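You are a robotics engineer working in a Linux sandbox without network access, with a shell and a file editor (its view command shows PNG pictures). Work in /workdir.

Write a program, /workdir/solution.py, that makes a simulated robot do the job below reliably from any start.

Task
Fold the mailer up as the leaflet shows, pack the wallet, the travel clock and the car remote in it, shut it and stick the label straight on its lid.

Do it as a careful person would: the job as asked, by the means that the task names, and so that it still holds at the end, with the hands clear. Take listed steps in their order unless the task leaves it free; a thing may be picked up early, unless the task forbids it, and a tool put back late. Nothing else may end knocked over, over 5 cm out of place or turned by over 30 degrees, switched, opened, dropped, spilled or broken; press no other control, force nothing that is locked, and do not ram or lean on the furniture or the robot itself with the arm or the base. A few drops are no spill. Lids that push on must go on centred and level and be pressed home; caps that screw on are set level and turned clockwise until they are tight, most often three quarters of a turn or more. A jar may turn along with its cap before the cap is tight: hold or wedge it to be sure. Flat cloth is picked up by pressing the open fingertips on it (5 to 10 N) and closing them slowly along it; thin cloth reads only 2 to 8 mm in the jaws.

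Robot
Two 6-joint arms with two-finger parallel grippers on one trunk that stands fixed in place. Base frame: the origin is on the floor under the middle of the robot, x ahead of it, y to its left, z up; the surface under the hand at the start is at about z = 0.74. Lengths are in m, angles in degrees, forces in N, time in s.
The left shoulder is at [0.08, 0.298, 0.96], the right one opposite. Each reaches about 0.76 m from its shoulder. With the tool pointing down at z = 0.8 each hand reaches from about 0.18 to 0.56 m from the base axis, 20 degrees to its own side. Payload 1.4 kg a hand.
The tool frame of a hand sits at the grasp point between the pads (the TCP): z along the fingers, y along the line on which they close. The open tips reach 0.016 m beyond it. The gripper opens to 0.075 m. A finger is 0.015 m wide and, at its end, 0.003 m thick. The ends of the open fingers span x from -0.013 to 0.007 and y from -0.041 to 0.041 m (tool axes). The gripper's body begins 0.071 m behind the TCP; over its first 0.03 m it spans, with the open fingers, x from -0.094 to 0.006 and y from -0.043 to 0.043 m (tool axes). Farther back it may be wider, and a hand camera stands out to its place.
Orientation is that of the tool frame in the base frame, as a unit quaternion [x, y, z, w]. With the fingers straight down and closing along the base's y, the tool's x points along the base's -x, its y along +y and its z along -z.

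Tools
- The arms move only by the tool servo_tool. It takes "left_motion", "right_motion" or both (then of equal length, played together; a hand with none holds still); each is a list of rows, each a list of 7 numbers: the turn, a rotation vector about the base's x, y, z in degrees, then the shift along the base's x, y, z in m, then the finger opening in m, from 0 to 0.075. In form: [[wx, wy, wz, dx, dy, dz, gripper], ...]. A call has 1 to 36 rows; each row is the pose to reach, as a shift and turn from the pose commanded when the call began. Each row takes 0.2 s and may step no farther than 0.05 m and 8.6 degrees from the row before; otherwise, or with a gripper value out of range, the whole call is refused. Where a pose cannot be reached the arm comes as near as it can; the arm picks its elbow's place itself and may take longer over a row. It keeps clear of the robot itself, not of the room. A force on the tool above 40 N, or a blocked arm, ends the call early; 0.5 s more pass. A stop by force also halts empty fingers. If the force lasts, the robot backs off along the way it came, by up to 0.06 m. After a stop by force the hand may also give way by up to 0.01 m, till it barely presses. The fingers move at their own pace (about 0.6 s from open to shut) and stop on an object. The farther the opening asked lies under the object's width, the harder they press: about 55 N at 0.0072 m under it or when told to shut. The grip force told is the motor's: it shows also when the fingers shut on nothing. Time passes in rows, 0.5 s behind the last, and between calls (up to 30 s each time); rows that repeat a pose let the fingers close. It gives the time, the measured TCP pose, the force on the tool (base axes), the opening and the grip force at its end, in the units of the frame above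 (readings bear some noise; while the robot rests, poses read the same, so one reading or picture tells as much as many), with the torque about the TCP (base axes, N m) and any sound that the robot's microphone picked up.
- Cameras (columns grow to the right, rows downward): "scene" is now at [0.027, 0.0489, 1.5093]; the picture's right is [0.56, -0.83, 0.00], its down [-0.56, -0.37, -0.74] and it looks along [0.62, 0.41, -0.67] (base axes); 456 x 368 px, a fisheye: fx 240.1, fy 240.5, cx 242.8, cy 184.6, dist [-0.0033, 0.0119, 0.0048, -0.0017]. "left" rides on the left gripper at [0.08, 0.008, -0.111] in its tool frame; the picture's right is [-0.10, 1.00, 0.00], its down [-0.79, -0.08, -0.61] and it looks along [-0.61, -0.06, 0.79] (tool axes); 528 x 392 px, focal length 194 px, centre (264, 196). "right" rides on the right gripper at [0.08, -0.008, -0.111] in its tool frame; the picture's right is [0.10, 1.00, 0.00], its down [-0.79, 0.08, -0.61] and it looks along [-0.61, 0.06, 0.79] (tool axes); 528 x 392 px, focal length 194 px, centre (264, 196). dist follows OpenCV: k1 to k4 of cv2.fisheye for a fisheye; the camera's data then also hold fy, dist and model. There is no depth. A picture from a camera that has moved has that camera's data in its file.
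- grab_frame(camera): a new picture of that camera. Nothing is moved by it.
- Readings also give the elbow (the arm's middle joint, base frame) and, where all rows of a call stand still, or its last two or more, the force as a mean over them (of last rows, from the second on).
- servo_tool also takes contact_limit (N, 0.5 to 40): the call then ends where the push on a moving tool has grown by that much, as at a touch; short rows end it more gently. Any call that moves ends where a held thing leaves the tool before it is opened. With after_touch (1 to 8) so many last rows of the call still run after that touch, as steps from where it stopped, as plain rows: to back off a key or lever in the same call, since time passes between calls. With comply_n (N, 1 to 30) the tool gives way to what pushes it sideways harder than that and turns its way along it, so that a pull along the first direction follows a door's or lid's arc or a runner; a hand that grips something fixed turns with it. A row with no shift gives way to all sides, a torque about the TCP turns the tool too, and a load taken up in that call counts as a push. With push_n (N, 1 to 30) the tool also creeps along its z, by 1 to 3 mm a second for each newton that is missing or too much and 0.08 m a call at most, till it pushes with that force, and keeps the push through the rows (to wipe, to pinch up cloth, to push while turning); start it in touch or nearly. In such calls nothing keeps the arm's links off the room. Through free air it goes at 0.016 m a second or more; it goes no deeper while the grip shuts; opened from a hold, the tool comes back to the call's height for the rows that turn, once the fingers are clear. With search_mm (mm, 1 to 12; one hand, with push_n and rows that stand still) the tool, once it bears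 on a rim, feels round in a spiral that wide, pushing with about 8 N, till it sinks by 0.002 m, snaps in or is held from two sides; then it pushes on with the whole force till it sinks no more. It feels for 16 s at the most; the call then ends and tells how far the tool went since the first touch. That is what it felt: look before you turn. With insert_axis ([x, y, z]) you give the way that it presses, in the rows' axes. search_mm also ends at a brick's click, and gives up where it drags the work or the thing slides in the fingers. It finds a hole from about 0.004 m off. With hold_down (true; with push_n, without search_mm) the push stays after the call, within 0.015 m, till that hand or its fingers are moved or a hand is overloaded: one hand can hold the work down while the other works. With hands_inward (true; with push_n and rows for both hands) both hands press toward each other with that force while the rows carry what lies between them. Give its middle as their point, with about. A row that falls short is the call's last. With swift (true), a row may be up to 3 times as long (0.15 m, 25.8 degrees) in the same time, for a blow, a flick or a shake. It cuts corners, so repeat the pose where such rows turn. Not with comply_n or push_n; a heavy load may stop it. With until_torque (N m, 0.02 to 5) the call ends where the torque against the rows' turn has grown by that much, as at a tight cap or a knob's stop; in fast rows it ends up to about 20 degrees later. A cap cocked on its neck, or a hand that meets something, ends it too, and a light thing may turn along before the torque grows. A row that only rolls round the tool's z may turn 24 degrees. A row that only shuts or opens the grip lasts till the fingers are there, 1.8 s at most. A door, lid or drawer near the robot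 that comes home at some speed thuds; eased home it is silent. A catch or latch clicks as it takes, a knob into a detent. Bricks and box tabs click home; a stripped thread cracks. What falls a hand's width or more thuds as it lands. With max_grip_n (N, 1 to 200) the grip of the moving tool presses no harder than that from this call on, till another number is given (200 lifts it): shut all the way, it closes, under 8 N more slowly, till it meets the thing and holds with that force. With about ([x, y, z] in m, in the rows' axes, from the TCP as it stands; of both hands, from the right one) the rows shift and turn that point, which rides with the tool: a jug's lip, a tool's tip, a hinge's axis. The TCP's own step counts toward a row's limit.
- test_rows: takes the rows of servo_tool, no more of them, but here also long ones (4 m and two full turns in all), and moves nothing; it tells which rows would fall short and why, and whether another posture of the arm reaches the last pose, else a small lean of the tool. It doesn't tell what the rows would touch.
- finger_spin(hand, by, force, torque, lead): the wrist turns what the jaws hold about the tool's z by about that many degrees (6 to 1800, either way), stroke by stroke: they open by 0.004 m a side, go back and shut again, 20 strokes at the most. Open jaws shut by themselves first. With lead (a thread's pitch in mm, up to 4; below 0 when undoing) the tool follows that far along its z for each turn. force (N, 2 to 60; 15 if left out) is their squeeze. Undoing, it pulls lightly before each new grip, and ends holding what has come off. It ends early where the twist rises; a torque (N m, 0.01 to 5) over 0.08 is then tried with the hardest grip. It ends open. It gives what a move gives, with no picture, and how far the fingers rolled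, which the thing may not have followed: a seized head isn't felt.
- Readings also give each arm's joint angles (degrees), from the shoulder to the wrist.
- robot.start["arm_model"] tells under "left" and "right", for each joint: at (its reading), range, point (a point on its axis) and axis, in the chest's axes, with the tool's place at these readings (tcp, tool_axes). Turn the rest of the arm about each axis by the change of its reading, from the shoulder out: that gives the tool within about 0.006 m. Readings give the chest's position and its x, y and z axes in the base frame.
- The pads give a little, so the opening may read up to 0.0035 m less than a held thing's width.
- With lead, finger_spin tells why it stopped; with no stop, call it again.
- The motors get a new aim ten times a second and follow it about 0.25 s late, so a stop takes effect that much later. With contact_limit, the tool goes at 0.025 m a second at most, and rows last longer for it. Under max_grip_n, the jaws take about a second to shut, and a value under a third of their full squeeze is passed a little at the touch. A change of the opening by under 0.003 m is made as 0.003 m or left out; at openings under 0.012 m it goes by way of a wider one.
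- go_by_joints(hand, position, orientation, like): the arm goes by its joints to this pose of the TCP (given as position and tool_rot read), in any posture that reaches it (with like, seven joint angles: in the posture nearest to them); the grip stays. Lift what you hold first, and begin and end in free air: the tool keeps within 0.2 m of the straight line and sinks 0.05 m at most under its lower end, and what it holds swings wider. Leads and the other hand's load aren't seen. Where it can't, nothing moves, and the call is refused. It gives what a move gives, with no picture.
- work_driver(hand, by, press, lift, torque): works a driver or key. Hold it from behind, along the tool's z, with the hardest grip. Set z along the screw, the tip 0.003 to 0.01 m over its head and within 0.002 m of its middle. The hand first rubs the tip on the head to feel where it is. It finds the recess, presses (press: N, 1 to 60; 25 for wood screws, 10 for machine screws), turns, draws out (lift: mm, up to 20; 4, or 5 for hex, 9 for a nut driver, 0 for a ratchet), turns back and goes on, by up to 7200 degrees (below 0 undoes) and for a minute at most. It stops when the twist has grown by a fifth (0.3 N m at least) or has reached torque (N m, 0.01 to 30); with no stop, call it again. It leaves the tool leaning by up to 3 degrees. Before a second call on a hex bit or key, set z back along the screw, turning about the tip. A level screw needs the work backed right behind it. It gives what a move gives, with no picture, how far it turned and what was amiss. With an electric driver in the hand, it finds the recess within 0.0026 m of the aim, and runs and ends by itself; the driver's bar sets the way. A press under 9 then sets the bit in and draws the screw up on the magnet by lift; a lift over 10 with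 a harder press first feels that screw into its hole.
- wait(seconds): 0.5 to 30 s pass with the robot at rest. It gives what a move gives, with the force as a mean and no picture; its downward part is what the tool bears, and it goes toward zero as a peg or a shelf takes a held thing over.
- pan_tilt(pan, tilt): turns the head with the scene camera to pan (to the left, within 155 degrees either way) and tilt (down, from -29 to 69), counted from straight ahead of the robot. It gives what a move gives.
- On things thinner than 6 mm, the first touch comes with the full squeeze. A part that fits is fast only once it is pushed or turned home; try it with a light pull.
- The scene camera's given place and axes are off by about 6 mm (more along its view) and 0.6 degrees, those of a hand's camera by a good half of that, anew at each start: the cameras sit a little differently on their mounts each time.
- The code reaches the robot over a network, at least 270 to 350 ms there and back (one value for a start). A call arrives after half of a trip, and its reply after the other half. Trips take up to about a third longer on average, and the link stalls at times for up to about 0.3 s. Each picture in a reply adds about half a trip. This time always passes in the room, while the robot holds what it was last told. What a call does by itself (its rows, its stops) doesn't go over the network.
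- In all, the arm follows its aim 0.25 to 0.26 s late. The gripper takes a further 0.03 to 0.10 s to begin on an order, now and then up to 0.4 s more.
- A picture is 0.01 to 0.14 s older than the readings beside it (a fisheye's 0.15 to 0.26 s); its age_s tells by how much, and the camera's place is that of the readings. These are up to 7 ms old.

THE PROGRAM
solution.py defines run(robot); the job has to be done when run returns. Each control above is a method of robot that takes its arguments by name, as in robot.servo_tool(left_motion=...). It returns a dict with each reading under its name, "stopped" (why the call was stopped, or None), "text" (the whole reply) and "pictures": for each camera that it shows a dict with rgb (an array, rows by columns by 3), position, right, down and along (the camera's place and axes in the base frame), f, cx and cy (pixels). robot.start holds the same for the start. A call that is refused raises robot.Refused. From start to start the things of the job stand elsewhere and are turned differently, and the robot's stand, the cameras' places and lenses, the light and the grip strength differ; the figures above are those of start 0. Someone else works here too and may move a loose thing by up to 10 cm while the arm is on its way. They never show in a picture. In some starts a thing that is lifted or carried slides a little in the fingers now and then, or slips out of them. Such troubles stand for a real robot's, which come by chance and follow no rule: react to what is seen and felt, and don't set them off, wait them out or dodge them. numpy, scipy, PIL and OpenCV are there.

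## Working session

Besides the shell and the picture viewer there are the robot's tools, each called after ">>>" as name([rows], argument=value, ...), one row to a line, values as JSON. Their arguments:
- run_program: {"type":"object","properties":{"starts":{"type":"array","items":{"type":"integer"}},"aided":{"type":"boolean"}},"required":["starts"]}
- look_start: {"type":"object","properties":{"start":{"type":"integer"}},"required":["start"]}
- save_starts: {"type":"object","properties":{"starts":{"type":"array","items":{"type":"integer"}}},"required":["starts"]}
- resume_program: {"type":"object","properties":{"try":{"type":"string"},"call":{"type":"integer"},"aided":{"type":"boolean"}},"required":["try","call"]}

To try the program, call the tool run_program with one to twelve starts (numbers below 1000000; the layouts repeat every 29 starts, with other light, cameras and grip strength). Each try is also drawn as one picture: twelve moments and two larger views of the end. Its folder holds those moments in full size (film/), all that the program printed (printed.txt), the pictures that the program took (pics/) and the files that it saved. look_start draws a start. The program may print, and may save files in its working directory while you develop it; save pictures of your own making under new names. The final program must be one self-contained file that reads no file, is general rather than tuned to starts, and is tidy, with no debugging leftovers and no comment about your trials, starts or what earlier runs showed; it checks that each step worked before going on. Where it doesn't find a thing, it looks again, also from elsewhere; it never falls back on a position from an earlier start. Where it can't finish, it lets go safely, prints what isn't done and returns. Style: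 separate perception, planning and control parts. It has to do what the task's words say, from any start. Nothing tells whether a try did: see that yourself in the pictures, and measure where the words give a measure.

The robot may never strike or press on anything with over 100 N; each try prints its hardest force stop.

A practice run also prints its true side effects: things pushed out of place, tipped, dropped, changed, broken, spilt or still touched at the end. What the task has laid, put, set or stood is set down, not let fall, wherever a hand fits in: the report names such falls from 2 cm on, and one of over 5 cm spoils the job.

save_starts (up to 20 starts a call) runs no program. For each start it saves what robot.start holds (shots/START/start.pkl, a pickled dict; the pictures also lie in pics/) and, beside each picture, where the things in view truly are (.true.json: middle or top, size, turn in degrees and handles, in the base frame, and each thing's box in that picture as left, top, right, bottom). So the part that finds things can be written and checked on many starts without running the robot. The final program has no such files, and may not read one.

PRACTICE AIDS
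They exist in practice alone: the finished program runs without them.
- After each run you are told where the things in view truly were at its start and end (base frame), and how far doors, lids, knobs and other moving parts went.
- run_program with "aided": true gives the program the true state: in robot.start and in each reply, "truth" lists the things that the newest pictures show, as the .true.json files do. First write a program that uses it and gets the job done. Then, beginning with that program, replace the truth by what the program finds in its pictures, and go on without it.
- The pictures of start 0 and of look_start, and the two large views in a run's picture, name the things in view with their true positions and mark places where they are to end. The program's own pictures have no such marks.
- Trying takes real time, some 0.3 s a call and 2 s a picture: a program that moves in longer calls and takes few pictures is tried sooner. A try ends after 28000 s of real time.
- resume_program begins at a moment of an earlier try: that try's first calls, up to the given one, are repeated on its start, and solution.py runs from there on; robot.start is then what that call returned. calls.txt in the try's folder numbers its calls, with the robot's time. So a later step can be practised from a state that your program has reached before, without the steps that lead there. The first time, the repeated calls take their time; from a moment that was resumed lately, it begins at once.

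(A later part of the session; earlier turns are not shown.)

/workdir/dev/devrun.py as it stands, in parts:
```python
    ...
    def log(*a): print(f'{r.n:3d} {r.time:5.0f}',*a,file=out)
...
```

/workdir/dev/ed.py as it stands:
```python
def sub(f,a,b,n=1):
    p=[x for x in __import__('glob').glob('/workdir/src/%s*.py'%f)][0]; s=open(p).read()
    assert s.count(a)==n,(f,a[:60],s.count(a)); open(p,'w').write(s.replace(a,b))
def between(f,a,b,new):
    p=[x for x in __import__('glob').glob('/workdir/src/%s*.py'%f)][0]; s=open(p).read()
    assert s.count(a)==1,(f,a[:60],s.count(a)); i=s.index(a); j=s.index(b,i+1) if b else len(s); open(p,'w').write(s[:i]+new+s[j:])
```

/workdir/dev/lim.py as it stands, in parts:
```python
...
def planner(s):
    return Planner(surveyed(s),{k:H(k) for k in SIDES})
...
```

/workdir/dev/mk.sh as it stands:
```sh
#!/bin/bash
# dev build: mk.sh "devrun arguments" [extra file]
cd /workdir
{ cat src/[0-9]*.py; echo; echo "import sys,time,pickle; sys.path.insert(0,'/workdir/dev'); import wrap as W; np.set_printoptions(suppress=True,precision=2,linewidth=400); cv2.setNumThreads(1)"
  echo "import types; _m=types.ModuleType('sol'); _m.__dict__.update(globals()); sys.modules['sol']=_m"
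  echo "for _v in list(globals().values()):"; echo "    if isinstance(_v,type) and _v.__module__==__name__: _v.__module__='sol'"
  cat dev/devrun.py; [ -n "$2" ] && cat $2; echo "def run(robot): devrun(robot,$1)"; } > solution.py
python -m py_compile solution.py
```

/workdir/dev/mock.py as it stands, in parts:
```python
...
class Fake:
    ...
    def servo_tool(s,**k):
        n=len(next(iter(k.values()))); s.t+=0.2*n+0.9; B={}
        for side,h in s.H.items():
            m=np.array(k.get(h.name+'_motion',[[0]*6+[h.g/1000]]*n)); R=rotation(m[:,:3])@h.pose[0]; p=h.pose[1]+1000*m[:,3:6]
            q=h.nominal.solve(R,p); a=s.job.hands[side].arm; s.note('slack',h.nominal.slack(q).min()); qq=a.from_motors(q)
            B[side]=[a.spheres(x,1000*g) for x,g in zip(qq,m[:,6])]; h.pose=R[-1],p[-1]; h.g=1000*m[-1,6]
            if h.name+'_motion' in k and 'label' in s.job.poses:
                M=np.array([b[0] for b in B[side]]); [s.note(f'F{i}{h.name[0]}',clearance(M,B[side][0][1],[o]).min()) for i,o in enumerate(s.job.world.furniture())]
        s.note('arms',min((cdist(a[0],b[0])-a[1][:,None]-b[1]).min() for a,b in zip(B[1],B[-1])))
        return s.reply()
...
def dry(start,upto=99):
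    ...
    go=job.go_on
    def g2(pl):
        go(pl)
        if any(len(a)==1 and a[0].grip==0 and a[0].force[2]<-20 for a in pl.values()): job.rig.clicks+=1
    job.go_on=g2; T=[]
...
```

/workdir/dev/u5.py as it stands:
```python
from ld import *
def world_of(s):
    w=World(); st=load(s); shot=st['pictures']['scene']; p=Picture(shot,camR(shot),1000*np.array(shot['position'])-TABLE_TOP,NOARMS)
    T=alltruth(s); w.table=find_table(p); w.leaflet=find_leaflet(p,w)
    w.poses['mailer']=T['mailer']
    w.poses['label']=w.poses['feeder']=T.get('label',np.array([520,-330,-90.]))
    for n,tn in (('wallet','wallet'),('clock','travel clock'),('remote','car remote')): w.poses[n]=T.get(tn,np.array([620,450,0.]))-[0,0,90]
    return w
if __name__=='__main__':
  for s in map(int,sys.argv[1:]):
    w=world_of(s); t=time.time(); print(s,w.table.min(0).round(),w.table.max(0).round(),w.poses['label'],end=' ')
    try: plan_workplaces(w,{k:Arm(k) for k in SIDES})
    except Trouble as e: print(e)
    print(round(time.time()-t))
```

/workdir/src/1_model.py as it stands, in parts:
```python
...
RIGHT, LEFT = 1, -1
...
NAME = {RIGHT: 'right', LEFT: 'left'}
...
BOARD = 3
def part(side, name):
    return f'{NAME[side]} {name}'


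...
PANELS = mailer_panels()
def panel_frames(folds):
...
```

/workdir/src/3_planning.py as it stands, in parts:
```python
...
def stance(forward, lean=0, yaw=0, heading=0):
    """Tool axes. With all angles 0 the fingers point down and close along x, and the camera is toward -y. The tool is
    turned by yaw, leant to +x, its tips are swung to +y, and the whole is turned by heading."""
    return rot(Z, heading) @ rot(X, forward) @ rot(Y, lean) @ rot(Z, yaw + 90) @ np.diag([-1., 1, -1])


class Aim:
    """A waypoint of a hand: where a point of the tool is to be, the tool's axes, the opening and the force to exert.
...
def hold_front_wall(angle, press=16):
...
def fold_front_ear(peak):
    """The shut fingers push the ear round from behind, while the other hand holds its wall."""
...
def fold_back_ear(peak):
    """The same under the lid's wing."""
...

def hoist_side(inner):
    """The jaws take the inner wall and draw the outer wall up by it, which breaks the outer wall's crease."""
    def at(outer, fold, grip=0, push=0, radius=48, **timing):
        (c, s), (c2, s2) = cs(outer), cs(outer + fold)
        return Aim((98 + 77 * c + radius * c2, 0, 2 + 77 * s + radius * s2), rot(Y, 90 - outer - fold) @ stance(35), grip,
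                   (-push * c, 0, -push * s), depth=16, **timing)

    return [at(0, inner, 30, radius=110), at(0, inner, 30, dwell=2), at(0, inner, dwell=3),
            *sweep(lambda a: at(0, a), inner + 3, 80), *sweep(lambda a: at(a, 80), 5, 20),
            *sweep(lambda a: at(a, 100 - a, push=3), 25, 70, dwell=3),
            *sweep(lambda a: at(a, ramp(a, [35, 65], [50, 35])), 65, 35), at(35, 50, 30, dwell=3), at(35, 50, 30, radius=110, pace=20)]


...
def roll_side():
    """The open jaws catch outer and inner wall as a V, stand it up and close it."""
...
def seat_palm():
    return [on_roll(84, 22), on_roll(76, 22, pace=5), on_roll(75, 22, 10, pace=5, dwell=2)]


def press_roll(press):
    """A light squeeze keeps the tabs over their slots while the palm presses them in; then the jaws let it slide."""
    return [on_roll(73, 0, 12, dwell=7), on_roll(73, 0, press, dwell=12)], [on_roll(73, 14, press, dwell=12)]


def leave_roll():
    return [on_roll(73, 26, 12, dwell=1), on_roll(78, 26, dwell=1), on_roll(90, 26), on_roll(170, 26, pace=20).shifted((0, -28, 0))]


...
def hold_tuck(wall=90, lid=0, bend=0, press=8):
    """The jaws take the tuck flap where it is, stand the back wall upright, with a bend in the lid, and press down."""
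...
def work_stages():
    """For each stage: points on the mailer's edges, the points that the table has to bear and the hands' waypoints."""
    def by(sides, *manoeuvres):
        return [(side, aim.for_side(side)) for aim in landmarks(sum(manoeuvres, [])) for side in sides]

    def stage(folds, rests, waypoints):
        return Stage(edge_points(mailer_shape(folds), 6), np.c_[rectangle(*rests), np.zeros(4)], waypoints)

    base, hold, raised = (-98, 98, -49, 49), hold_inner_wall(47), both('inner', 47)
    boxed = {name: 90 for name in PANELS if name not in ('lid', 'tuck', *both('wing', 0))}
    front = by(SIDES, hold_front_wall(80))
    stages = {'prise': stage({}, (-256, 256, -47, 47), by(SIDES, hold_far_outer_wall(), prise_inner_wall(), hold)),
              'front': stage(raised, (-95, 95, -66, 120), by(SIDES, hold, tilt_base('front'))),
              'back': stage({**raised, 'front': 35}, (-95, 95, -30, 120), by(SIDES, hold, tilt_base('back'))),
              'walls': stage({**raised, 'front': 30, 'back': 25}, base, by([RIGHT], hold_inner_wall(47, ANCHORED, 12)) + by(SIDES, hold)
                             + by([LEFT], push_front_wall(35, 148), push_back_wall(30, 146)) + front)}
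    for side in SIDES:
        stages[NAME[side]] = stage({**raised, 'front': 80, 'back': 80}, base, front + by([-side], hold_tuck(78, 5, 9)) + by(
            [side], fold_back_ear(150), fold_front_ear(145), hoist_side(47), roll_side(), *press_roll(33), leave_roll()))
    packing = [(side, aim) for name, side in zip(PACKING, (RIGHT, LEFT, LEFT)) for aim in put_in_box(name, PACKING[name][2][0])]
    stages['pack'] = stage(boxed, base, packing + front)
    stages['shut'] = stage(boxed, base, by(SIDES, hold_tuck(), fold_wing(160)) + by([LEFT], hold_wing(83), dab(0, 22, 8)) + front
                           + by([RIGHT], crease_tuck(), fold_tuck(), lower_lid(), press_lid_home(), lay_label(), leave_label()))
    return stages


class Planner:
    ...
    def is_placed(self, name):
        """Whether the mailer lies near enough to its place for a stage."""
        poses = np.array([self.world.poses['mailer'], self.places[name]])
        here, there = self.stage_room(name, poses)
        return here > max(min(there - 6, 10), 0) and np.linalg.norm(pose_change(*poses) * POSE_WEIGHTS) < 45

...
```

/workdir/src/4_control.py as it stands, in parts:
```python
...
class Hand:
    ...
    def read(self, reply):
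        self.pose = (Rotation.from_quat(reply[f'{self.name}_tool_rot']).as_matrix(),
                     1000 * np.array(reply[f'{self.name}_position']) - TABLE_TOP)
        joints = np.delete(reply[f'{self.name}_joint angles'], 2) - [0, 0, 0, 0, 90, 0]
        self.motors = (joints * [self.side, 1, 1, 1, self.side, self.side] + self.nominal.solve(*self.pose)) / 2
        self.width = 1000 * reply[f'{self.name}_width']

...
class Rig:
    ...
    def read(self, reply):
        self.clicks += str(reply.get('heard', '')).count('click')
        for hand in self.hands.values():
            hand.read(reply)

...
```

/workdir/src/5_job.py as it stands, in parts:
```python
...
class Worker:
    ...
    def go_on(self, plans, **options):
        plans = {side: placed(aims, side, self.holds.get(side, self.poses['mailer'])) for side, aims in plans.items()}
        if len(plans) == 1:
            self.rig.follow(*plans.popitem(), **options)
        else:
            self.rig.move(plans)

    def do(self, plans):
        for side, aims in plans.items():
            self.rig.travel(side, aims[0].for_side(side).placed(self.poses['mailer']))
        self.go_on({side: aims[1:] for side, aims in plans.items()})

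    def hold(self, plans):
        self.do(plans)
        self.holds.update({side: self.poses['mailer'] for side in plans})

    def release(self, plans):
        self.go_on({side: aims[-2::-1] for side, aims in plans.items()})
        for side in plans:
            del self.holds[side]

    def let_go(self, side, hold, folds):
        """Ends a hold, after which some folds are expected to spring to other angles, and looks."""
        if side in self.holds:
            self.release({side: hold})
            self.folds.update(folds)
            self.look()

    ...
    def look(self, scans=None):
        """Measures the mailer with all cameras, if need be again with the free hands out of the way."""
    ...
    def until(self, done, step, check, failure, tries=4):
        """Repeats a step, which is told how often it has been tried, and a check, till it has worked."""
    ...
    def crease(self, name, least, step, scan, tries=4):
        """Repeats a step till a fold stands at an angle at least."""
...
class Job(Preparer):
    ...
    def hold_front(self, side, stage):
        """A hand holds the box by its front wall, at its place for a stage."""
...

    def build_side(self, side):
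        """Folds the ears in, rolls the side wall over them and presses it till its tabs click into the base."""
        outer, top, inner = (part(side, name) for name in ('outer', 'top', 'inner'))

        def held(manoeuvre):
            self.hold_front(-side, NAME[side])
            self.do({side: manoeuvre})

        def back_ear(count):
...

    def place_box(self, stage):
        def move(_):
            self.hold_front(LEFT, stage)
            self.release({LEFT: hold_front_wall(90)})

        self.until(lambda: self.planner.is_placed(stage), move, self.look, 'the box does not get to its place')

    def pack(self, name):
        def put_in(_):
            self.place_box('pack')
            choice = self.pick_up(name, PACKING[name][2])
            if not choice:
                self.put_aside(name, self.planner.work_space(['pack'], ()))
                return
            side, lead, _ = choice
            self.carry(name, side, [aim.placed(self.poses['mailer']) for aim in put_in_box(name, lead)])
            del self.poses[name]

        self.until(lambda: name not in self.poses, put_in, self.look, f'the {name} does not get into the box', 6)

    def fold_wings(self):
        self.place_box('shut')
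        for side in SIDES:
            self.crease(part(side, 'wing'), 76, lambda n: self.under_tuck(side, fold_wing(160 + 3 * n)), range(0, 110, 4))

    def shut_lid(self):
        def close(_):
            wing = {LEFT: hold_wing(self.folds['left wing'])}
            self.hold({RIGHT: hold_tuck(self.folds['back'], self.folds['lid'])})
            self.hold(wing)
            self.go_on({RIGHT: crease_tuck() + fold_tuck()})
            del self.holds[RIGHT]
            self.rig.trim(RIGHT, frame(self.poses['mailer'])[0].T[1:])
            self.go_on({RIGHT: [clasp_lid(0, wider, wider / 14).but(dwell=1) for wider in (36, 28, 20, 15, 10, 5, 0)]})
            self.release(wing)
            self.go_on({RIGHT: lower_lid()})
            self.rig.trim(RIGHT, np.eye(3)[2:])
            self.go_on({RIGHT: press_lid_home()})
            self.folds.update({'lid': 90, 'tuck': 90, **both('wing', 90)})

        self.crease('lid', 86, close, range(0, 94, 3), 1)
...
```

```bash
cd /workdir; cat runs/107_start11/dev.txt | cut -c1-220 | head -70
```

```text
249   668 == 6 build the right side
254   680 look [] [387.  54. -85.] moved [ 7. -2. -3.] true tu=-62 rw=-11 ri=50 rbe=69 rfe=68 li=52 | est li=7 fr=85 ba=86 | err [   0.7   -0.  -179.8] tu=62 rw=11 rbe=16 rfe=13 sh 0.67 0.5s 
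260   692 look [] [396.  42. -85.] moved [  9. -12.   0.] true tu=-63 li=67 rw=-11 ri=50 ba=76 fr=88 | est li=52 rfe=68 rbe=69 | err [-9. 12.  0.] li=-60 ba=11 sh 0.49 0.5s LOST
267   714 look ['right outer'] [395.  44. -85.] moved [-1.  2.  0.] true tu=-63 li=66 rw=-11 ri=52 ba=75 fr=88 li=52 | est rbe=69 rfe=68 ro=15 | err [-0.4 -0.8  0.1]  sh 0.69 0.1s 
274   736 look ['right outer'] [395.  44. -85.] moved [ 0.  1. -0.] true tu=-63 li=63 rw=-11 ri=51 ba=74 fr=88 | est li=51 rbe=70 rfe=68 ro=15 | err [-0.3 -1.5  0.1]  sh 0.70 0.1s 
281   758 look ['right outer'] [395.  44. -85.] moved [ 0.  1. -0.] true tu=-63 li=62 rw=-11 ri=51 ba=74 fr=88 | est li=51 rbe=71 rfe=69 ro=15 | err [-0.6 -1.7  0.2]  sh 0.69 0.1s 
288   780 look ['right outer'] [395.  44. -85.] moved [ 1.  2. -0.] true tu=-63 li=62 rw=-11 ri=51 ba=74 fr=88 | est li=52 rbe=72 rfe=69 ro=15 | err [-0.3 -2.1  0.1]  sh 0.70 0.1s 
288   780    INTERRUPTED the right outer panel does not stay folded
288   780 > back_off
293   789 look ['right outer', 'right inner'] [395.  44. -85.] moved [ 0.  2. -0.] true rw=-11 ri=51 rbe=69 rfe=84 ro=15 li=52 | est li=64 ba=72 fr=85 | err [ 0.5 -0.4 -0.2] rfe=-14 sh 0.72 0.2s 
299   801 look [] [396.  44. -85.] moved [0. 0. 0.] true tu=-63 li=62 rw=-11 ri=51 ba=74 fr=90 | est li=50 ro=15 rbe=71 rfe=84 | err [-0.8 -2.1  0.3]  sh 0.73 0.1s 
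306   823 look ['right outer'] [396.  44. -85.] moved [ 1.  2. -0.] true tu=-63 li=62 rw=-11 ri=51 ba=74 fr=90 | est li=50 rbe=71 rfe=85 ro=15 | err [-0.6 -2.   0.4]  sh 0.72 0.1s 
313   844 look ['right outer'] [396.  44. -85.] moved [ 1.  2. -0.] true tu=-63 li=62 rw=-11 ri=51 ba=73 fr=90 | est li=51 rbe=71 rfe=85 ro=15 | err [-0.8 -1.4  0.3]  sh 0.70 0.1s 
320   866 look ['right outer'] [396.  44. -85.] moved [ 1.  1. -0.] true tu=-63 li=62 rw=-11 ri=51 ba=73 fr=90 | est li=51 rbe=70 rfe=85 ro=15 | err [-0.6 -1.6  0.3]  sh 0.70 0.1s 
327   888 look ['right outer'] [396.  44. -85.] moved [ 1.  2. -0.] true tu=-63 li=62 rw=-11 ri=51 ba=73 fr=90 | est li=50 rbe=71 rfe=85 ro=15 | err [-0.5 -2.2  0.3]  sh 0.71 0.2s 
327   888    INTERRUPTED the right outer panel does not stay folded
327   888 > back_off
332   897 look ['right outer', 'right inner'] [396.  44. -85.] moved [ 1.  2. -0.] true rw=-11 ri=51 rbe=69 rfe=84 ro=15 li=52 | est li=64 ba=72 fr=85 | err [ 0.5 -0.4 -0.2]  sh 0.73 0.2s 
338   909 look [] [397.  44. -85.] moved [0. 0. 0.] true tu=-63 li=62 rw=-11 ri=51 ba=74 fr=90 | est li=50 ro=15 rbe=70 rfe=85 | err [-0.1 -1.4 -0.1]  sh 0.71 0.1s 
345   931 look ['right outer'] [397.  44. -85.] moved [0. 1. 0.] true tu=-63 li=62 rw=-11 ri=51 ba=73 fr=90 | est li=51 rbe=71 rfe=85 ro=14 | err [-0.  -1.3 -0. ]  sh 0.69 0.2s 
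352   952 look ['right outer'] [397.  44. -85.] moved [0. 1. 0.] true tu=-63 li=61 rw=-11 ri=51 ba=73 fr=90 | est li=50 rbe=71 rfe=85 ro=15 | err [ 0.3 -1.5 -0. ]  sh 0.68 0.2s 
359   974 look ['right outer'] [397.  44. -85.] moved [-0.  2.  0.] true tu=-63 li=61 rw=-11 ri=51 ba=73 fr=90 | est li=50 rbe=71 rfe=85 ro=15 | err [ 0.1 -1.6 -0. ]  sh 0.67 0.2s 
366   996 look ['right outer'] [397.  44. -85.] moved [-0.  2.  0.] true tu=-63 li=61 rw=-11 ri=51 ba=73 rfe=84 fr=90 | est li=50 rbe=69 ro=15 | err [ 0.2 -1.4  0. ]  sh 0.67 0.2s 
366   996    INTERRUPTED the right outer panel does not stay folded
366   996 > back_off
371  1005 look ['right outer', 'right inner'] [398.  44. -85.] moved [ 1.  1. -0.] true tu=-63 rw=-11 ri=51 rbe=69 rfe=84 ro=15 li=52 | est li=63 ba=72 fr=85 | err [-0.3  0.1 -0.4]  sh 0.73 0.2s 
371  1005 FAIL build the right side: Trouble('the right side does not latch') 
371  1005 > back_off
374  1005 end rw=-11 ri=51 rbe=69 rfe=84 ro=15 li=52
376  1018 END FAIL build the right side: Trouble('the right side does not latch')
```

```bash
cd /workdir; cat > dev/calls.py <<'EOF'
import sys,glob; sys.path.insert(0,'/workdir/dev'); import wrap as W, numpy as np
run,a,b=sys.argv[1],int(sys.argv[2]),int(sys.argv[3]); d=glob.glob(f'/workdir/runs/{run}*')[0]
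def sh(n): return ''.join(w[0] for w in n.split()[1:])
for n,name,k,r in W.read(d+'/log.bin'):
    if a<=n<=b and name not in('mark','grab_frame'):
        T=' '.join(f"{sh(t['name'])}={t['now']:.0f}" for t in r.get('truth',[]) if 'now' in t and abs(t['now'])>2.5)
        M=[(np.array(t['centre'])*1000-[0,0,740]).round().tolist() for t in r.get('truth',[]) if t['name']=='mailer']
        print(n,round(r['time_s']),name[:5],{x[0]:len(v) for x,v in k.items() if 'motion' in x},*[f"{s[0]} w{1000*r[s+'_width']:.1f} {np.round(r[s+'_contact_force']).tolist()}" for s in('left','right')],M,T,r['stopped'] or '')
EOF
python dev/calls.py 106 249 256; echo; python dev/calls.py 107 260 267; echo; grep -l "right outer" runs/10[345]*/dev.txt; python dev/calls.py 103 255 262
```

```text
250 672 servo {'r': 12} l w1.9 [-0.0, -1.0, 10.0] r w29.8 [2.0, 2.0, -1.0] [[382.0, 56.0, 2.0]] riw=51 l=8 rfe=85 rbe=87 bw=91 
251 680 servo {'r': 36} l w2.4 [-0.0, 5.0, 11.0] r w2.1 [2.0, -8.0, -6.0] [[374.0, 57.0, 6.0]] riw=64 row=33 rfe=85 rbe=87 l=9 bw=92 fw=85 
252 685 servo {'r': 17} l w1.9 [-1.0, 0.0, 11.0] r w30.1 [-1.0, 1.0, -2.0] [[379.0, 55.0, 2.0]] riw=52 l=9 rbe=87 rfe=85 row=15 bw=88 
253 689 servo {'r': 15} l w1.9 [-1.0, -0.0, 10.0] r w74.9 [-2.0, 0.0, -1.0] [[379.0, 55.0, 2.0]] l=9 riw=52 bw=88 rbe=87 row=15 rfe=85 

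261 697 servo {'r': 13} l w2.2 [0.0, 0.0, 17.0] r w30.1 [0.0, -0.0, 1.0] [[398.0, 41.0, 2.0]] fw=88 riw=50 l=67 bw=76 tf=-63 rlw=-11 
262 705 servo {'r': 36} l w2.2 [-3.0, 4.0, 20.0] r w2.2 [1.0, -9.0, -4.0] [[396.0, 42.0, 6.0]] riw=60 rlw=-18 fw=88 row=36 rfe=82 rbe=69 l=67 bw=76 
263 710 servo {'r': 17} l w2.1 [-1.0, 0.0, 18.0] r w30.1 [-0.0, 0.0, -1.0] [[397.0, 43.0, 2.0]] fw=88 rlw=-11 riw=52 l=66 bw=75 tf=-63 
264 714 servo {'r': 16} l w2.1 [-1.0, 1.0, 18.0] r w74.7 [-0.0, 0.0, 0.0] [[397.0, 43.0, 2.0]] fw=88 l=66 bw=75 riw=52 rlw=-11 tf=-63 

runs/103_start11/dev.txt
256 682 servo {'r': 12} l w2.1 [-1.0, -0.0, 16.0] r w30.2 [0.0, 0.0, 1.0] [[376.0, 36.0, 2.0]] fw=90 riw=51 bw=81 l=5 rfe=84 
257 691 servo {'r': 36} l w2.1 [-1.0, -0.0, 15.0] r w2.1 [-1.0, -3.0, 0.0] [[377.0, 36.0, 1.0]] riw=37 fw=90 row=62 rfe=87 rbe=84 bw=81 l=5 
258 695 servo {'r': 17} l w2.1 [-2.0, 0.0, 17.0] r w30.1 [0.0, 0.0, -1.0] [[377.0, 36.0, 2.0]] fw=90 riw=47 bw=81 l=5 rbe=84 row=29 rfe=84 
259 699 servo {'r': 15} l w2.1 [-0.0, 0.0, 15.0] r w74.7 [-0.0, 1.0, 0.0] [[377.0, 36.0, 2.0]] fw=90 riw=47 bw=81 l=5 rfe=84 liw=53 
```

```bash
cd /workdir; sed -n '/^PANELS/,/^class World/p' src/1_model.py | head -120; grep -n "def mailer_panels" -A32 src/1_model.py | head -60
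```

```text
PANELS = mailer_panels()


def panel_frames(folds):
    frames = {'base': (np.eye(3), np.zeros(3))}
    for name, panel in PANELS.items():
        if panel.parent:
            R, t = frames[panel.parent]
            fold = rot(panel.axis, panel.sense * folds.get(name, 0))
            frames[name] = R @ fold, R @ (panel.hinge - fold @ panel.hinge) + t
    return frames


def mailer_shape(folds):
    return [(PANELS[name].solid, R, t) for name, (R, t) in panel_frames(folds).items()]


ITEM_SIZES = {'remote': (34, 68, 16), 'clock': (50, 72, 16), 'wallet': (56, 92, 16)}
FEEDER_HEIGHT = 75
SHAPES = {**{name: alone(block(*size, spacing=3)) for name, size in ITEM_SIZES.items()},
          'feeder': alone(block(120, 118, FEEDER_HEIGHT), origin=(0, 48, 0)),
          'label': alone(block(62, 70, 0.3, FEEDER_HEIGHT, spacing=2))}
TRUNK = alone(Solid(rectangle(-150, 164, -450, 450), 55, 152, 500)) + alone(block(70, 70, 700, 150, 500))


class World:
259:def mailer_panels():
260-    """The panels of the flat blank, each after the one on which it hinges."""
261-    def panel(parent, hinge, axis, sense, outline):
262-        return Panel(parent, np.array([*hinge, BOARD / 2]), axis, sense, Solid(outline, 0, BOARD))
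263-
264-    tuck = [(83, 215), (83, 260), (77, 274.5), (63, 280.5)]
265-    ear = np.array([(95, 52.5), (140.6, 57), (140.6, 102.5), (115.6, 117.2), (95, 118.7)])
266-    wing = np.array([(87, 123), (110, 128.2), (130.3, 142.2), (149.6, 163.5), (149.6, 186.9), (87, 209)])
267-    inner = np.array([(176, -46.6), (246.2, -43.6), (246.2, 43.6), (176, 46.6)])
268-    panels = {'base': panel(None, (0, 0), X, 0, rectangle(-98, 98, -49, 49)),
269-              'front': panel('base', (0, -49), X, -1, rectangle(-95, 95, -120.7, -49)),
270-              'back': panel('base', (0, 49), X, 1, rectangle(-95, 95, 49, 120)),
271-              'lid': panel('back', (0, 120), X, 1, rectangle(-87, 87, 120, 215)),
272-              'tuck': panel('lid', (0, 215), X, 1, tuck + [(-x, y) for x, y in tuck[::-1]])}
273-    for side in SIDES:
274-        for name, parent, x, outline in (('front ear', 'front', 95, ear * [1, -1]),
275-                                         ('back ear', 'back', 95, ear),
276-                                         ('wing', 'lid', 87, wing),
277-                                         ('outer', 'base', 98, np.array(rectangle(98, 170, -50.9, 50.9))),
278-                                         ('top', part(side, 'outer'), 170, np.array(rectangle(170, 176, -47, 47))),
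279-                                         ('inner', part(side, 'top'), 176, inner)):
280-            panels[part(side, name)] = panel(parent, (side * x, 0), Y, -side, outline * [side, 1])
281-    return panels
282-
283-
284-PANELS = mailer_panels()
285-
286-
287-def panel_frames(folds):
288-    frames = {'base': (np.eye(3), np.zeros(3))}
289-    for name, panel in PANELS.items():
290-        if panel.parent:
291-            R, t = frames[panel.parent]
```

```bash
cd /workdir; cat > /tmp/e.py <<'EOF'
exec(open('/workdir/dev/ed.py').read())
sub(3,"def hoist_side(inner):",'''def push_lid_back(wall, lid):
    """The shut fingertips bend the upright lid back, so that its wing is out of the side's way."""
    def at(bend, off=0, force=0, **timing):
        R, t = panel_frames({'back': wall, 'lid': bend})['lid']
        return Aim(R @ [60, 195, BOARD + 3 + off] + t, stance(50, 30, 90), force=-force * R[:, 2], **timing)

    return [at(lid, 45), at(lid, 5), at(-24, force=3.5, pace=6, dwell=6), at(lid, 45)]


def hoist_side(inner):''')
sub(3,"[side], fold_back_ear(150), fold_front_ear(145), hoist_side(47),","[side], fold_back_ear(150), fold_front_ear(145), push_lid_back(87, 5), hoist_side(47),")
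between(5,"    def build_side(self, side):","    def pack(self, name):",'''    def place_box(self, stage):
        def move(_):
            self.hold_front(LEFT, stage)
            self.release({LEFT: hold_front_wall(90)})

        self.until(lambda: self.planner.is_placed(stage), move, self.look, 'the box does not get to its place')

    def held(self, side, aims):
        """A hand does a manoeuvre on its side of the box while the other holds the front wall."""
        self.hold_front(-side, NAME[side])
        self.do({side: aims})

    def fold_ears(self, side):
        """Till a side is built, the back wall would give way under its ear, and is held by way of the tuck flap."""
        def back_ear(count):
            if wall_is_free and -side not in self.holds:
                self.hold({-side: hold_tuck(self.folds['back'], self.folds['lid'], 9, 10)})
                self.folds.update({'back': 89, 'lid': 9})
                self.look()
            elif not wall_is_free:
                self.hold_front(-side, NAME[side])
            self.do({side: fold_back_ear(148 + 3 * count)})

        wall_is_free = self.folds[part(-side, 'outer')] < 90
        if wall_is_free:
            self.place_box(NAME[side])
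        self.crease(part(side, 'back ear'), 60, back_ear, range(0, 104, 6))
        if wall_is_free:
            self.let_go(-side, hold_tuck(87, 6, 9), {'back': 82, 'lid': 6})
        self.crease(part(side, 'front ear'), 60, lambda count: self.held(side, fold_front_ear(143 + 3 * count)), range(0, 104, 6))

    def roll_side_in(self, side):
        """Rolls the side wall over the ears and presses it till its tabs click into the base."""
        outer, top, inner = (part(side, name) for name in ('outer', 'top', 'inner'))

        def hoist(_):
            if 2 * self.folds['back'] + self.folds['lid'] > 174:
                self.held(side, push_lid_back(self.folds['back'], self.folds['lid']))
                self.folds['lid'] = -5
            self.held(side, hoist_side(self.folds[inner]))

        def roll(_):
            self.crease(outer, 22, hoist, range(0, 70, 4), 3)
            self.held(side, roll_side() + seat_palm())
            self.folds.update({outer: 55, top: 40, inner: 75})
            for press, squeeze in ((29, 6), (32, 8), (35, 11), (36, 7)):
                for aims in press_roll(press):
                    if self.rig.clicks == clicks:
                        self.go_on({side: aims}, max_grip_n=squeeze)
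            self.go_on({side: leave_roll()})

        def check():
            if self.rig.clicks == clicks:
                self.look({outer: range(0, 94, 4), inner: range(40, 110, 4)})

        clicks = self.rig.clicks
        self.until(lambda: self.rig.clicks > clicks, roll, check, f'the {NAME[side]} side does not latch', 3)
        self.world.loose -= {name for name in PANELS if name.startswith(NAME[side])}
        self.folds.update({name: 90 for name in (outer, top, inner, part(side, 'front ear'), part(side, 'back ear'))})
        self.let_go(-side, hold_front_wall(90), {'front': 88, 'back': 87})

    def build_side(self, side):
        self.fold_ears(side)
        self.roll_side_in(side)

''')
EOF
python /tmp/e.py
python - <<'EOF'
p='/workdir/dev/mock.py'; s=open(p).read()
s=s.replace("""    def g2(pl):
        go(pl)
        if any(len(a)==1 and a[0].grip==0 and a[0].force[2]<-20 for a in pl.values()): job.rig.clicks+=1""","""    def g2(pl,**o):
        go(pl,**o)
        if o: job.rig.clicks+=1""").replace("n=len(next(iter(k.values())));","n=len(next(iter(k.values())));")
open(p,'w').write(s)
EOF
cd dev; time python mock.py 11 6 2>&1 | tail; cd ..; dev/mk.sh "upto=8, k=6, replan=True, ck='/workdir/runs/103_start11/cl209.pkl'"
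```

```text
Interrupted: the left hand cannot reach that far.
11 9/0 94/1 160/9 240/0 368/1 435/1 612/1 764/3 829/5 866/1 903/1 969/0 1042/0 1119/7 calls 260 clo>[401. 373.] rem>[ 601. -199.] drag rem>[432. -23.] clo>[432.  43.] wal>[425.   9.]
    {'prise': (395, 35, -82), 'front': (395, 35, -82), 'back': (380, 35, -82), 'walls': (395, -25, -74), 'right': (380, 55, -82), 'left': (380, -25, -98), 'pack': (425, 15, -90), 'shut': (410, -25, -98)} {'shut the lid:arms': 3, 'stick the labe:F7r': -5}
Interrupted: the left hand cannot reach that far.
6 11/0 89/1 208/8 288/0 390/1 458/1 634/1 785/3 847/0 886/6 923/1 989/0 1061/0 1137/6 calls 266 wal>[376. 500.] rem>[ 401. -300.] drag drag drag rem>[432.  -3.] clo>[432.  63.] wal>[425.  29.]
    {'right': (380, 75, -82), 'left': (380, 15, -98), 'pack': (425, 35, -90), 'shut': (410, -5, -98)} {'shut the lid:arms': 2, 'stick the labe:F7r': -4}
real	1m1.203s
user	1m0.316s
sys	0m0.680s
```

>>> resume_program(try="103_start11", call=209, aided=true)

```text
start 11: the program ran to its end; ended at 976 s after 139 calls; force stops 0; side effects: none; picture: runs/108_start11/film.png
truly, at the start (base frame, m): mailer middle [0.388, 0.004, 0.741], turned -81.0 degrees; wallet middle [0.401, 0.49, 0.748], turned 153.0 degrees; mailer inside top [0.392, 0.005, 0.743], turned -81.0 degrees; travel clock middle [0.325, 0.33, 0.748], turned 50.0 degrees; car remote middle [0.535, -0.195, 0.748], turned 34.0 degrees; label middle [0.376, -0.354, 0.815], turned -106.0 degrees; mailer left inner wall middle [0.355, 0.213, 0.741], turned to -0.0 degrees (shut 90.0, open 0.0); mailer left wall top middle [0.361, 0.175, 0.741], turned to -0.0 degrees (shut 90.0, open 0.0); mailer left outer wall middle [0.367, 0.137, 0.741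], turned to -0.0 degrees (shut 90.0, open 0.0); label feeder middle [0.422, -0.367, 0.777], turned -106.0 degrees; mailer left back ear middle [0.451, 0.133, 0.741], turned to 0.0 degrees (shut 90.0, open 0.0); mailer left front ear middle [0.288, 0.107, 0.741], turned to -0.0 degrees (shut 90.0, open 0.0); mailer left lid wing middle [0.534, 0.142, 0.741], turned to 0.0 degrees (shut 90.0, open 0.0); mailer back wall middle [0.471, 0.018, 0.741], turned to -0.0 degrees (shut 90.0, open 0.0); mailer front wall middle [0.305, -0.009, 0.741], turned to 0.0 degrees (shut 90.0, open 0.0); mailer lid middle [0.553, 0.031, 0.741], turned to -0.0 degrees (shut 90.0, open 0.0)
truly, at the end (base frame, m): mailer middle [0.381, -0.027, 0.741], turned -98.0 degrees; wallet middle [0.401, 0.49, 0.748], turned 153.0 degrees; mailer inside top [0.385, -0.028, 0.743], turned -98.0 degrees; travel clock middle [0.394, 0.375, 0.748], turned 12.0 degrees; car remote middle [0.572, -0.275, 0.748], turned -28.0 degrees; label middle [0.376, -0.354, 0.815], turned -106.0 degrees; label feeder middle [0.422, -0.367, 0.777], turned -106.0 degrees; mailer right lid wing middle [0.416, -0.146, 0.859], turned to 0.2 degrees (shut 90.0, open 0.0)
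truly, parts that move: mailer left inner wall turns from 90 (shut) to 0 (open) degrees: -0 at the start, -0 to 128.3 on the way, 90 at the end; mailer left wall top turns from 90 (shut) to 0 (open) degrees: -0 at the start, -0 to 89.5 on the way, 89.5 at the end; mailer left outer wall turns from 90 (shut) to 0 (open) degrees: -0 at the start, -0.7 to 90.4 on the way, 89.6 at the end; mailer left back ear turns from 90 (shut) to 0 (open) degrees: 0 at the start, -1.3 to 150.5 on the way, 89.4 at the end; mailer left front ear turns from 90 (shut) to 0 (open) degrees: -0 at the start, -1.1 to 151.8 on the way, 89.4 at the end; mailer left lid wing turns from 90 (shut) to 0 (open) degrees: 0 at the start, -1.2 to 0.1 on the way, -1.1 at the end; mailer back wall turns from 90 (shut) to 0 (open) degrees: -0 at the start, -0 to 91.4 on the way, 89.3 at the end; mailer front wall turns from 90 (shut) to 0 (open) degrees: 0 at the start, 0 to 90.5 on the way, 90.2 at the end
OK 976
```

```bash
cd /workdir; cat runs/108_start11/dev.txt | cut -c1-220 | head -70
```

```text
209   568 == 6 build the right side
217   590 look [] [379.  58. -82.] moved [-1.  3. -0.] true ri=51 fr=89 li=5 ba=80 | est li=53 | err [-0.3  0.3  0.2]  sh 0.79 0.1s 
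222   599 look [] [380.  58. -82.] moved [ 1. -0. -0.] true ri=51 li=53 rt=3 | est ba=79 fr=84 li=6 | err [-0.3  0.5  0.1]  sh 0.87 0.1s 
227   609 look [] [379.  57. -82.] moved [-1. -1. -0.] true ri=51 rt=3 li=6 ba=91 | est li=53 fr=85 | err [-0.6 -0.2  0.4]  sh 0.78 0.1s 
232   627    trim [-7.8] > [-1.5] F 2.8>0.3 rbe=158 rt=3 fr=85 li=8 ba=91 > rbe=148 rt=3 fr=85 li=8 ba=91
238   638 look ['right back ear'] [379.  57. -82.] moved [ 1.  0. -0.] true ri=51 rbe=87 rt=3 li=8 ba=91 | est li=51 fr=85 | err [ 0.4 -2.1  0.3] rbe=-8 sh 0.78 0.2s 
243   646 look [] [378.  57. -82.] moved [-1.  2. -0.] true ri=51 li=53 rbe=87 rt=3 | est ba=81 fr=85 li=6 | err [ 0.5 -1.2  0.4]  sh 0.89 0.1s 
249   658 look [] [379.  57. -82.] moved [ 1.  1. -0.] true ri=51 li=53 fr=90 li=5 ba=80 | est rbe=86 | err [-0.6 -1.1  0.7]  sh 0.81 0.1s 
255   678    trim [-6.4] > [-1.3] F 2.7>0.4 ri=51 rbe=87 rfe=153 fr=90 li=5 ba=80 > ri=51 rbe=87 rfe=144 fr=90 li=5 ba=80
261   688 look ['right front ear'] [379.  57. -82.] moved [ 1.  1. -1.] true ri=51 rfe=84 fr=90 li=5 ba=80 | est li=50 rbe=86 | err [-0.2 -1.6  0.8]  sh 0.82 0.1s 
268   710 look ['right outer'] [379.  58. -81.] moved [0. 3. 0.] true ri=47 rfe=84 fr=90 li=5 ba=80 | est li=51 rbe=86 ro=28 | err [ 0.  -2.2 -0. ]  sh 0.80 0.2s 
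271   730    STOP stopped in row 29 (right hand): the held thing left the tool; the commanded pose is now the measured one
280   769    NOTE heard click
287   788 look [] [380.  58. -82.] moved [ 1.  2. -1.] true ri=95 li=53 rbe=89 rt=84 rfe=89 ro=90 | est fr=89 li=5 ba=87 | err [ 0.5 -3.4  0.5] ri=-5 rt=6 sh 0.79 0.1s 
287   788 == 7 build the left side
295   807 look [] [377. -24. -97.] moved [-3.  1.  1.] true ri=95 li=53 rbe=89 rt=84 rfe=89 fr=90 li=4 ba=88 ro=90 | est  | err [-1.6 -0.6 -0.8]  sh 0.73 0.1s 
301   826    trim [-4.2] > [1.2] F 2.8>0.8 ri=95 rbe=89 lbe=150 rt=84 fr=90 ba=90 ro=90 > ri=95 rbe=89 lbe=143 rt=84 fr=90 ba=90 ro=90
307   838 look ['left back ear'] [377. -24. -97.] moved [2. 1. 1.] true ri=95 li=53 rbe=89 lbe=85 rt=84 fr=90 li=4 ba=90 ro=90 | est  | err [ 1.9  1.4 -0. ] lbe=5 sh 0.79 0.2s 
313   858    trim [-7.3] > [-0.4] F 2.7>0.1 ri=95 li=53 lbe=85 rt=84 lfe=152 fr=90 ba=90 ro=90 > ri=95 li=53 lbe=85 rt=84 lfe=140 fr=90 ba=90 ro=90
319   869 look ['left front ear'] [377. -24. -97.] moved [-2. -1.  0.] true ri=95 li=53 rt=84 lfe=83 fr=90 li=4 ba=90 ro=90 | est lbe=87 | err [ 1.8  1.9 -0.1] lfe=12 sh 0.81 0.2s 
328   903 look ['left outer'] [378. -24. -98.] moved [-1. -2. -1.] true ri=95 li=51 rbe=89 rt=84 lfe=83 fr=90 ba=88 ro=90 | est lo=26 lbe=88 | err [1.5 1.9 0.6]  sh 0.82 0.2s 
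331   924    STOP stopped in row 33 (left hand): the held thing left the tool; the commanded pose is now the measured one
336   946    NOTE heard click
343   963 look [] [379. -26. -98.] moved [-0. -4. -1.] true ri=95 li=90 rbe=89 lbe=89 rt=84 lt=90 rfe=89 lo=90 ro=90 | est fr=90 ba=87 | err [ 0.4 -0.2 -0.2]  sh 0.73 0.1s 
343   963 > back_off
346   963 end ri=95 rbe=89 lbe=89 rt=84 lt=90 rfe=89 lo=90 ro=90
348   976 END OK
```

```bash
cd /workdir; python dev/calls.py 108 269 283; dev/mk.sh "k=8, ck='/workdir/runs/108_start11/cl343.pkl'"
```

```text
269 715 servo {'r': 12} l w2.1 [-1.0, 0.0, 15.0] r w20.2 [1.0, 0.0, 0.0] [[381.0, 57.0, 1.0]] fw=90 riw=47 bw=80 l=5 rfe=84 
270 723 servo {'r': 36} l w2.1 [-0.0, 0.0, 16.0] r w53.1 [-0.0, -1.0, -1.0] [[381.0, 57.0, 1.0]] riw=79 fw=90 row=70 rfe=88 rbe=87 bw=80 
271 730 servo {'r': 36} l w2.1 [-0.0, -1.0, -0.0] r w20.2 [-1.0, 0.0, -0.0] [[383.0, 56.0, 2.0]] riw=130 row=90 rbe=90 rfe=90 fw=90 bw=80 l=5 stopped in row 29 (right hand): the held thing left the tool; the commanded pose is now the measured one
272 732 servo {'r': 5, 'l': 5} l w2.1 [-3.0, 2.0, 18.0] r w19.8 [-0.0, -2.0, 8.0] [[382.0, 57.0, 1.0]] riw=129 row=90 rbe=90 rfe=90 fw=90 bw=80 l=5 
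273 736 servo {'r': 14} l w2.1 [-1.0, -0.0, 18.0] r w21.8 [-2.0, 2.0, 10.0] [[382.0, 57.0, 1.0]] riw=126 row=90 rbe=90 rfe=90 fw=90 bw=80 
274 742 servo {'r': 27} l w2.1 [-1.0, -0.0, 17.0] r w9.0 [-2.0, 1.0, 28.0] [[382.0, 57.0, 1.0]] row=90 riw=116 rbe=90 rfe=90 fw=90 bw=80 
275 745 servo {'r': 13} l w2.1 [-1.0, 0.0, 17.0] r w15.0 [-2.0, -1.0, 28.0] [[382.0, 57.0, 1.0]] riw=100 row=90 rbe=89 rfe=89 fw=90 bw=80 
276 753 servo {'r': 34} l w2.1 [-1.0, 1.0, 15.0] r w14.6 [-3.0, -2.0, 32.0] [[382.0, 57.0, 1.0]] row=90 riw=102 rbe=89 rfe=89 fw=90 bw=80 
277 756 servo {'r': 13} l w2.1 [-2.0, 0.0, 17.0] r w13.8 [-2.0, -0.0, 30.0] [[382.0, 57.0, 1.0]] riw=108 row=90 rbe=89 rfe=89 fw=90 bw=80 
278 764 servo {'r': 36} l w2.1 [-2.0, 0.0, 17.0] r w9.0 [-2.0, 0.0, 33.0] [[382.0, 57.0, 1.0]] row=90 riw=106 rbe=89 rfe=90 fw=90 bw=80 
279 765 servo {'r': 1} l w2.1 [-1.0, -0.0, 17.0] r w9.0 [-1.0, 1.0, 34.0] [[382.0, 57.0, 1.0]] row=90 riw=106 rbe=90 rfe=90 fw=90 bw=80 
280 769 servo {'r': 13} l w2.1 [-2.0, 1.0, 17.0] r w13.8 [-3.0, 1.0, 33.0] [[382.0, 57.0, 1.0]] riw=96 row=90 rbe=90 rfe=89 fw=90 bw=80 
281 775 servo {'r': 24} l w2.1 [-1.0, 0.0, 19.0] r w25.8 [0.0, 0.0, -1.0] [[382.0, 57.0, 2.0]] fw=90 riw=95 row=90 rfe=89 rbe=89 bw=88 l=4 
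282 780 servo {'l': 21} l w30.1 [0.0, -0.0, -3.0] r w25.8 [0.0, -1.0, -1.0] [[382.0, 57.0, 2.0]] riw=95 row=90 rfe=89 rbe=89 l=4 fw=90 
283 784 servo {'r': 18} l w30.1 [-1.0, -0.0, -1.0] r w74.7 [-1.0, -0.0, -1.0] [[382.0, 57.0, 2.0]] l=4 fw=90 liw=53 
```

>>> resume_program(try="108_start11", call=343, aided=true)

```text
start 11: the program ran to its end; ended at 1193 s after 97 calls; force stops 0; side effects: none; picture: runs/109_start11/film.png
truly, at the start (base frame, m): mailer middle [0.388, 0.004, 0.741], turned -81.0 degrees; wallet middle [0.401, 0.49, 0.748], turned 153.0 degrees; mailer inside top [0.392, 0.005, 0.743], turned -81.0 degrees; travel clock middle [0.325, 0.33, 0.748], turned 50.0 degrees; car remote middle [0.535, -0.195, 0.748], turned 34.0 degrees; label middle [0.376, -0.354, 0.815], turned -106.0 degrees; mailer left inner wall middle [0.355, 0.213, 0.741], turned to -0.0 degrees (shut 90.0, open 0.0); mailer left wall top middle [0.361, 0.175, 0.741], turned to -0.0 degrees (shut 90.0, open 0.0); mailer left outer wall middle [0.367, 0.137, 0.741], turned to -0.0 degrees (shut 90.0, open 0.0); label feeder middle [0.422, -0.367, 0.777], turned -106.0 degrees; mailer left back ear middle [0.451, 0.133, 0.741], turned to 0.0 degrees (shut 90.0, open 0.0); mailer left front ear middle [0.288, 0.107, 0.741], turned to -0.0 degrees (shut 90.0, open 0.0); mailer left lid wing middle [0.534, 0.142, 0.741], turned to 0.0 degrees (shut 90.0, open 0.0); mailer back wall middle [0.471, 0.018, 0.741], turned to -0.0 degrees (shut 90.0, open 0.0); mailer front wall middle [0.305, -0.009, 0.741], turned to 0.0 degrees (shut 90.0, open 0.0); mailer lid middle [0.553, 0.031, 0.741], turned to -0.0 degrees (shut 90.0, open 0.0)
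truly, at the end (base frame, m): mailer middle [0.424, 0.011, 0.741], turned -90.0 degrees; wallet middle [0.401, 0.49, 0.748], turned 153.0 degrees; mailer inside top [0.428, 0.011, 0.743], turned -90.0 degrees; travel clock middle [0.217, 0.325, 0.748], turned 29.0 degrees; car remote middle [0.574, -0.278, 0.748], turned -27.0 degrees; label middle [0.376, -0.354, 0.815], turned -106.0 degrees; label feeder middle [0.422, -0.367, 0.777], turned -106.0 degrees
truly, parts that move: mailer left inner wall turns from 90 (shut) to 0 (open) degrees: -0 at the start, -0 to 128.3 on the way, 90 at the end; mailer left wall top turns from 90 (shut) to 0 (open) degrees: -0 at the start, -0 to 89.5 on the way, 89.4 at the end; mailer left outer wall turns from 90 (shut) to 0 (open) degrees: -0 at the start, -0.7 to 90.4 on the way, 89.6 at the end; mailer left back ear turns from 90 (shut) to 0 (open) degrees: 0 at the start, -1.3 to 150.5 on the way, 89.4 at the end; mailer left front ear turns from 90 (shut) to 0 (open) degrees: -0 at the start, -1.1 to 151.8 on the way, 89.4 at the end; mailer left lid wing turns from 90 (shut) to 0 (open) degrees: 0 at the start, -1.2 to 0.1 on the way, -1.1 at the end; mailer back wall turns from 90 (shut) to 0 (open) degrees: -0 at the start, -0 to 91.4 on the way, 89.4 at the end; mailer front wall turns from 90 (shut) to 0 (open) degrees: 0 at the start, 0 to 90.6 on the way, 90.6 at the end
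FAIL pack the remote: RuntimeError('too many interruptions') 1193
```

```bash
cd /workdir; cat runs/109_start11/dev.txt | sed 's/ri=95//;s/li=90//;s/rbe=89//;s/lbe=89//;s/rt=84//;s/lt=90//;s/[rl]fe=89//g;s/[lr]o=90//g;s/  */ /g' | cut -c1-220 | head -70
```

```text
343 964 == 8 pack the remote
351 980 look [] [422. 12. -90.] moved [-3. -3. -0.] true fr=91 ba=89 | est | err [-2.3 -3.4 0.4] sh 0.69 0.1s 
356 990 look [] [422. 12. -90.] moved [0. 0. 0.] true lt=89 | est fr=90 ba=88 | err [-0. -0.1 0. ] sh 0.72 0.1s 
357 990 > put_aside remote
361 1000 close remote False scene err [-46.8 3.6 -67.7] err [-46.8 3.6 -67.7]
365 1012 close remote True scene err [-3.3 -0.2 0.4] err [-1.4 2.8 1.7]
367 1018 > carry remote 1 [ 575. -278. 6.] w 33.3
375 1039 look [] [422. 12. -90.] moved [ 0. 0. -0.] true lt=89 | est fr=90 ba=88 | err [-0.2 -1. 0. ] sh 0.74 0.1s 
376 1039 > put_aside remote
377 1039 > raking remote
381 1061 > raking remote
388 1082 close remote True scene err [-238.9 639.2 37.4] err [-240.7 637.3 54.9]
392 1090 close remote True scene err [-239.5 643.7 38.5] err [-239.8 630.2 39.3]
397 1101 close remote True scene err [-235.9 655.6 32.6] err [-239.2 653.4 55.7]
401 1108 close remote True scene err [-235.5 655.5 43.6] err [-237.7 653.4 56.4]
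404 1117 > raking remote
410 1134 close remote True scene err [-294.5 643.2 46.9] err [-300.7 642.6 54.6]
415 1145 close remote True scene err [-327.6 594.8 53.1] err [-328.1 586.8 55.4]
418 1153 > raking remote
418 1153 INTERRUPTED the remote is out of reach
418 1153 > back_off
423 1166 look [] [422. 12. -90.] moved [ 0. 1. -0.] true lt=89 | est fr=90 ba=88 | err [-0.3 -1. 0.1] sh 0.74 0.1s 
424 1166 > put_aside remote
425 1166 > raking remote
425 1166 INTERRUPTED the remote is out of reach
425 1166 > back_off
428 1166 look [] [422. 12. -90.] moved [ 0. 1. -0.] true lt=89 | est fr=90 ba=88 | err [-0.2 -1.2 0.2] sh 0.76 0.1s 
429 1166 > put_aside remote
430 1166 > raking remote
430 1166 INTERRUPTED the remote is out of reach
430 1166 > back_off
433 1166 look [] [422. 12. -90.] moved [ 0. 1. -0.] true lt=89 | est fr=90 ba=88 | err [-0.3 -1.3 0.2] sh 0.74 0.1s 
434 1166 > put_aside remote
435 1166 > raking remote
435 1166 INTERRUPTED the remote is out of reach
435 1166 FAIL pack the remote: RuntimeError('too many interruptions') Traceback (most recent call last):
 File "solution.py", line 2283, in attempt
 try: step(*a); return True
 ~~~~^^^^
 File "solution.py", line 2154, in put_in
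 self.put_aside(name, self.planner.work_space(['pack'], ()))
 ~~~~~~~~~~~~~~^^^^^^^^^^^^^^^^^^^^^^^^^^^^^^^^^^^^^^^^^^^^^
 File "solution.py", line 2275, in h
 log('>',name,*f(*a)); return g(self,*a,**k)
 ~^^^^^^^^^^^^^
 File "solution.py", line 1974, in put_aside
 side, aims, end = self.planner.raking(name)
 ~~~~~~~~~~~~~~~~~~~^^^^^^
 File "solution.py", line 2275, in h
 log('>',name,*f(*a)); return g(self,*a,**k)
 ~^^^^^^^^^^^^^
 File "solution.py", line 1495, in raking
 raise Trouble(f'the {name} is out of reach')
sol.Trouble: the remote is out of reach

During handling of the above exception, another exception occurred:

Traceback (most recent call last):
 File "solution.py", line 2293, in devrun
 f()
 ~^^
 File "solution.py", line 2160, in pack
 self.until(lambda: name not in self.poses, put_in, self.look, f'the {name} does not get into the box', 6)
 ~~~~~~~~~~^^^^^^^^^^^^^^^^^^^^^^^^^^^^^^^^^^^^^^^^^^^^^^^^^^^^^^^^^^^^^^^^^^^^^^^^^^^^^^^^^^^^^^^^^^^^^^^
 File "solution.py", line 1869, in until
 self.attempt(step, count)
 ~~~~~~~~~~~~^^^^^^^^^^^^^
 File "solution.py", line 2286, in attempt
 if S['bo']>patience: raise RuntimeError('too many interruptions')
 ^^^^^^^^^^^^^^^^^^^^^^^^^^^^^^^^^^^^^^^^^^^^
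```

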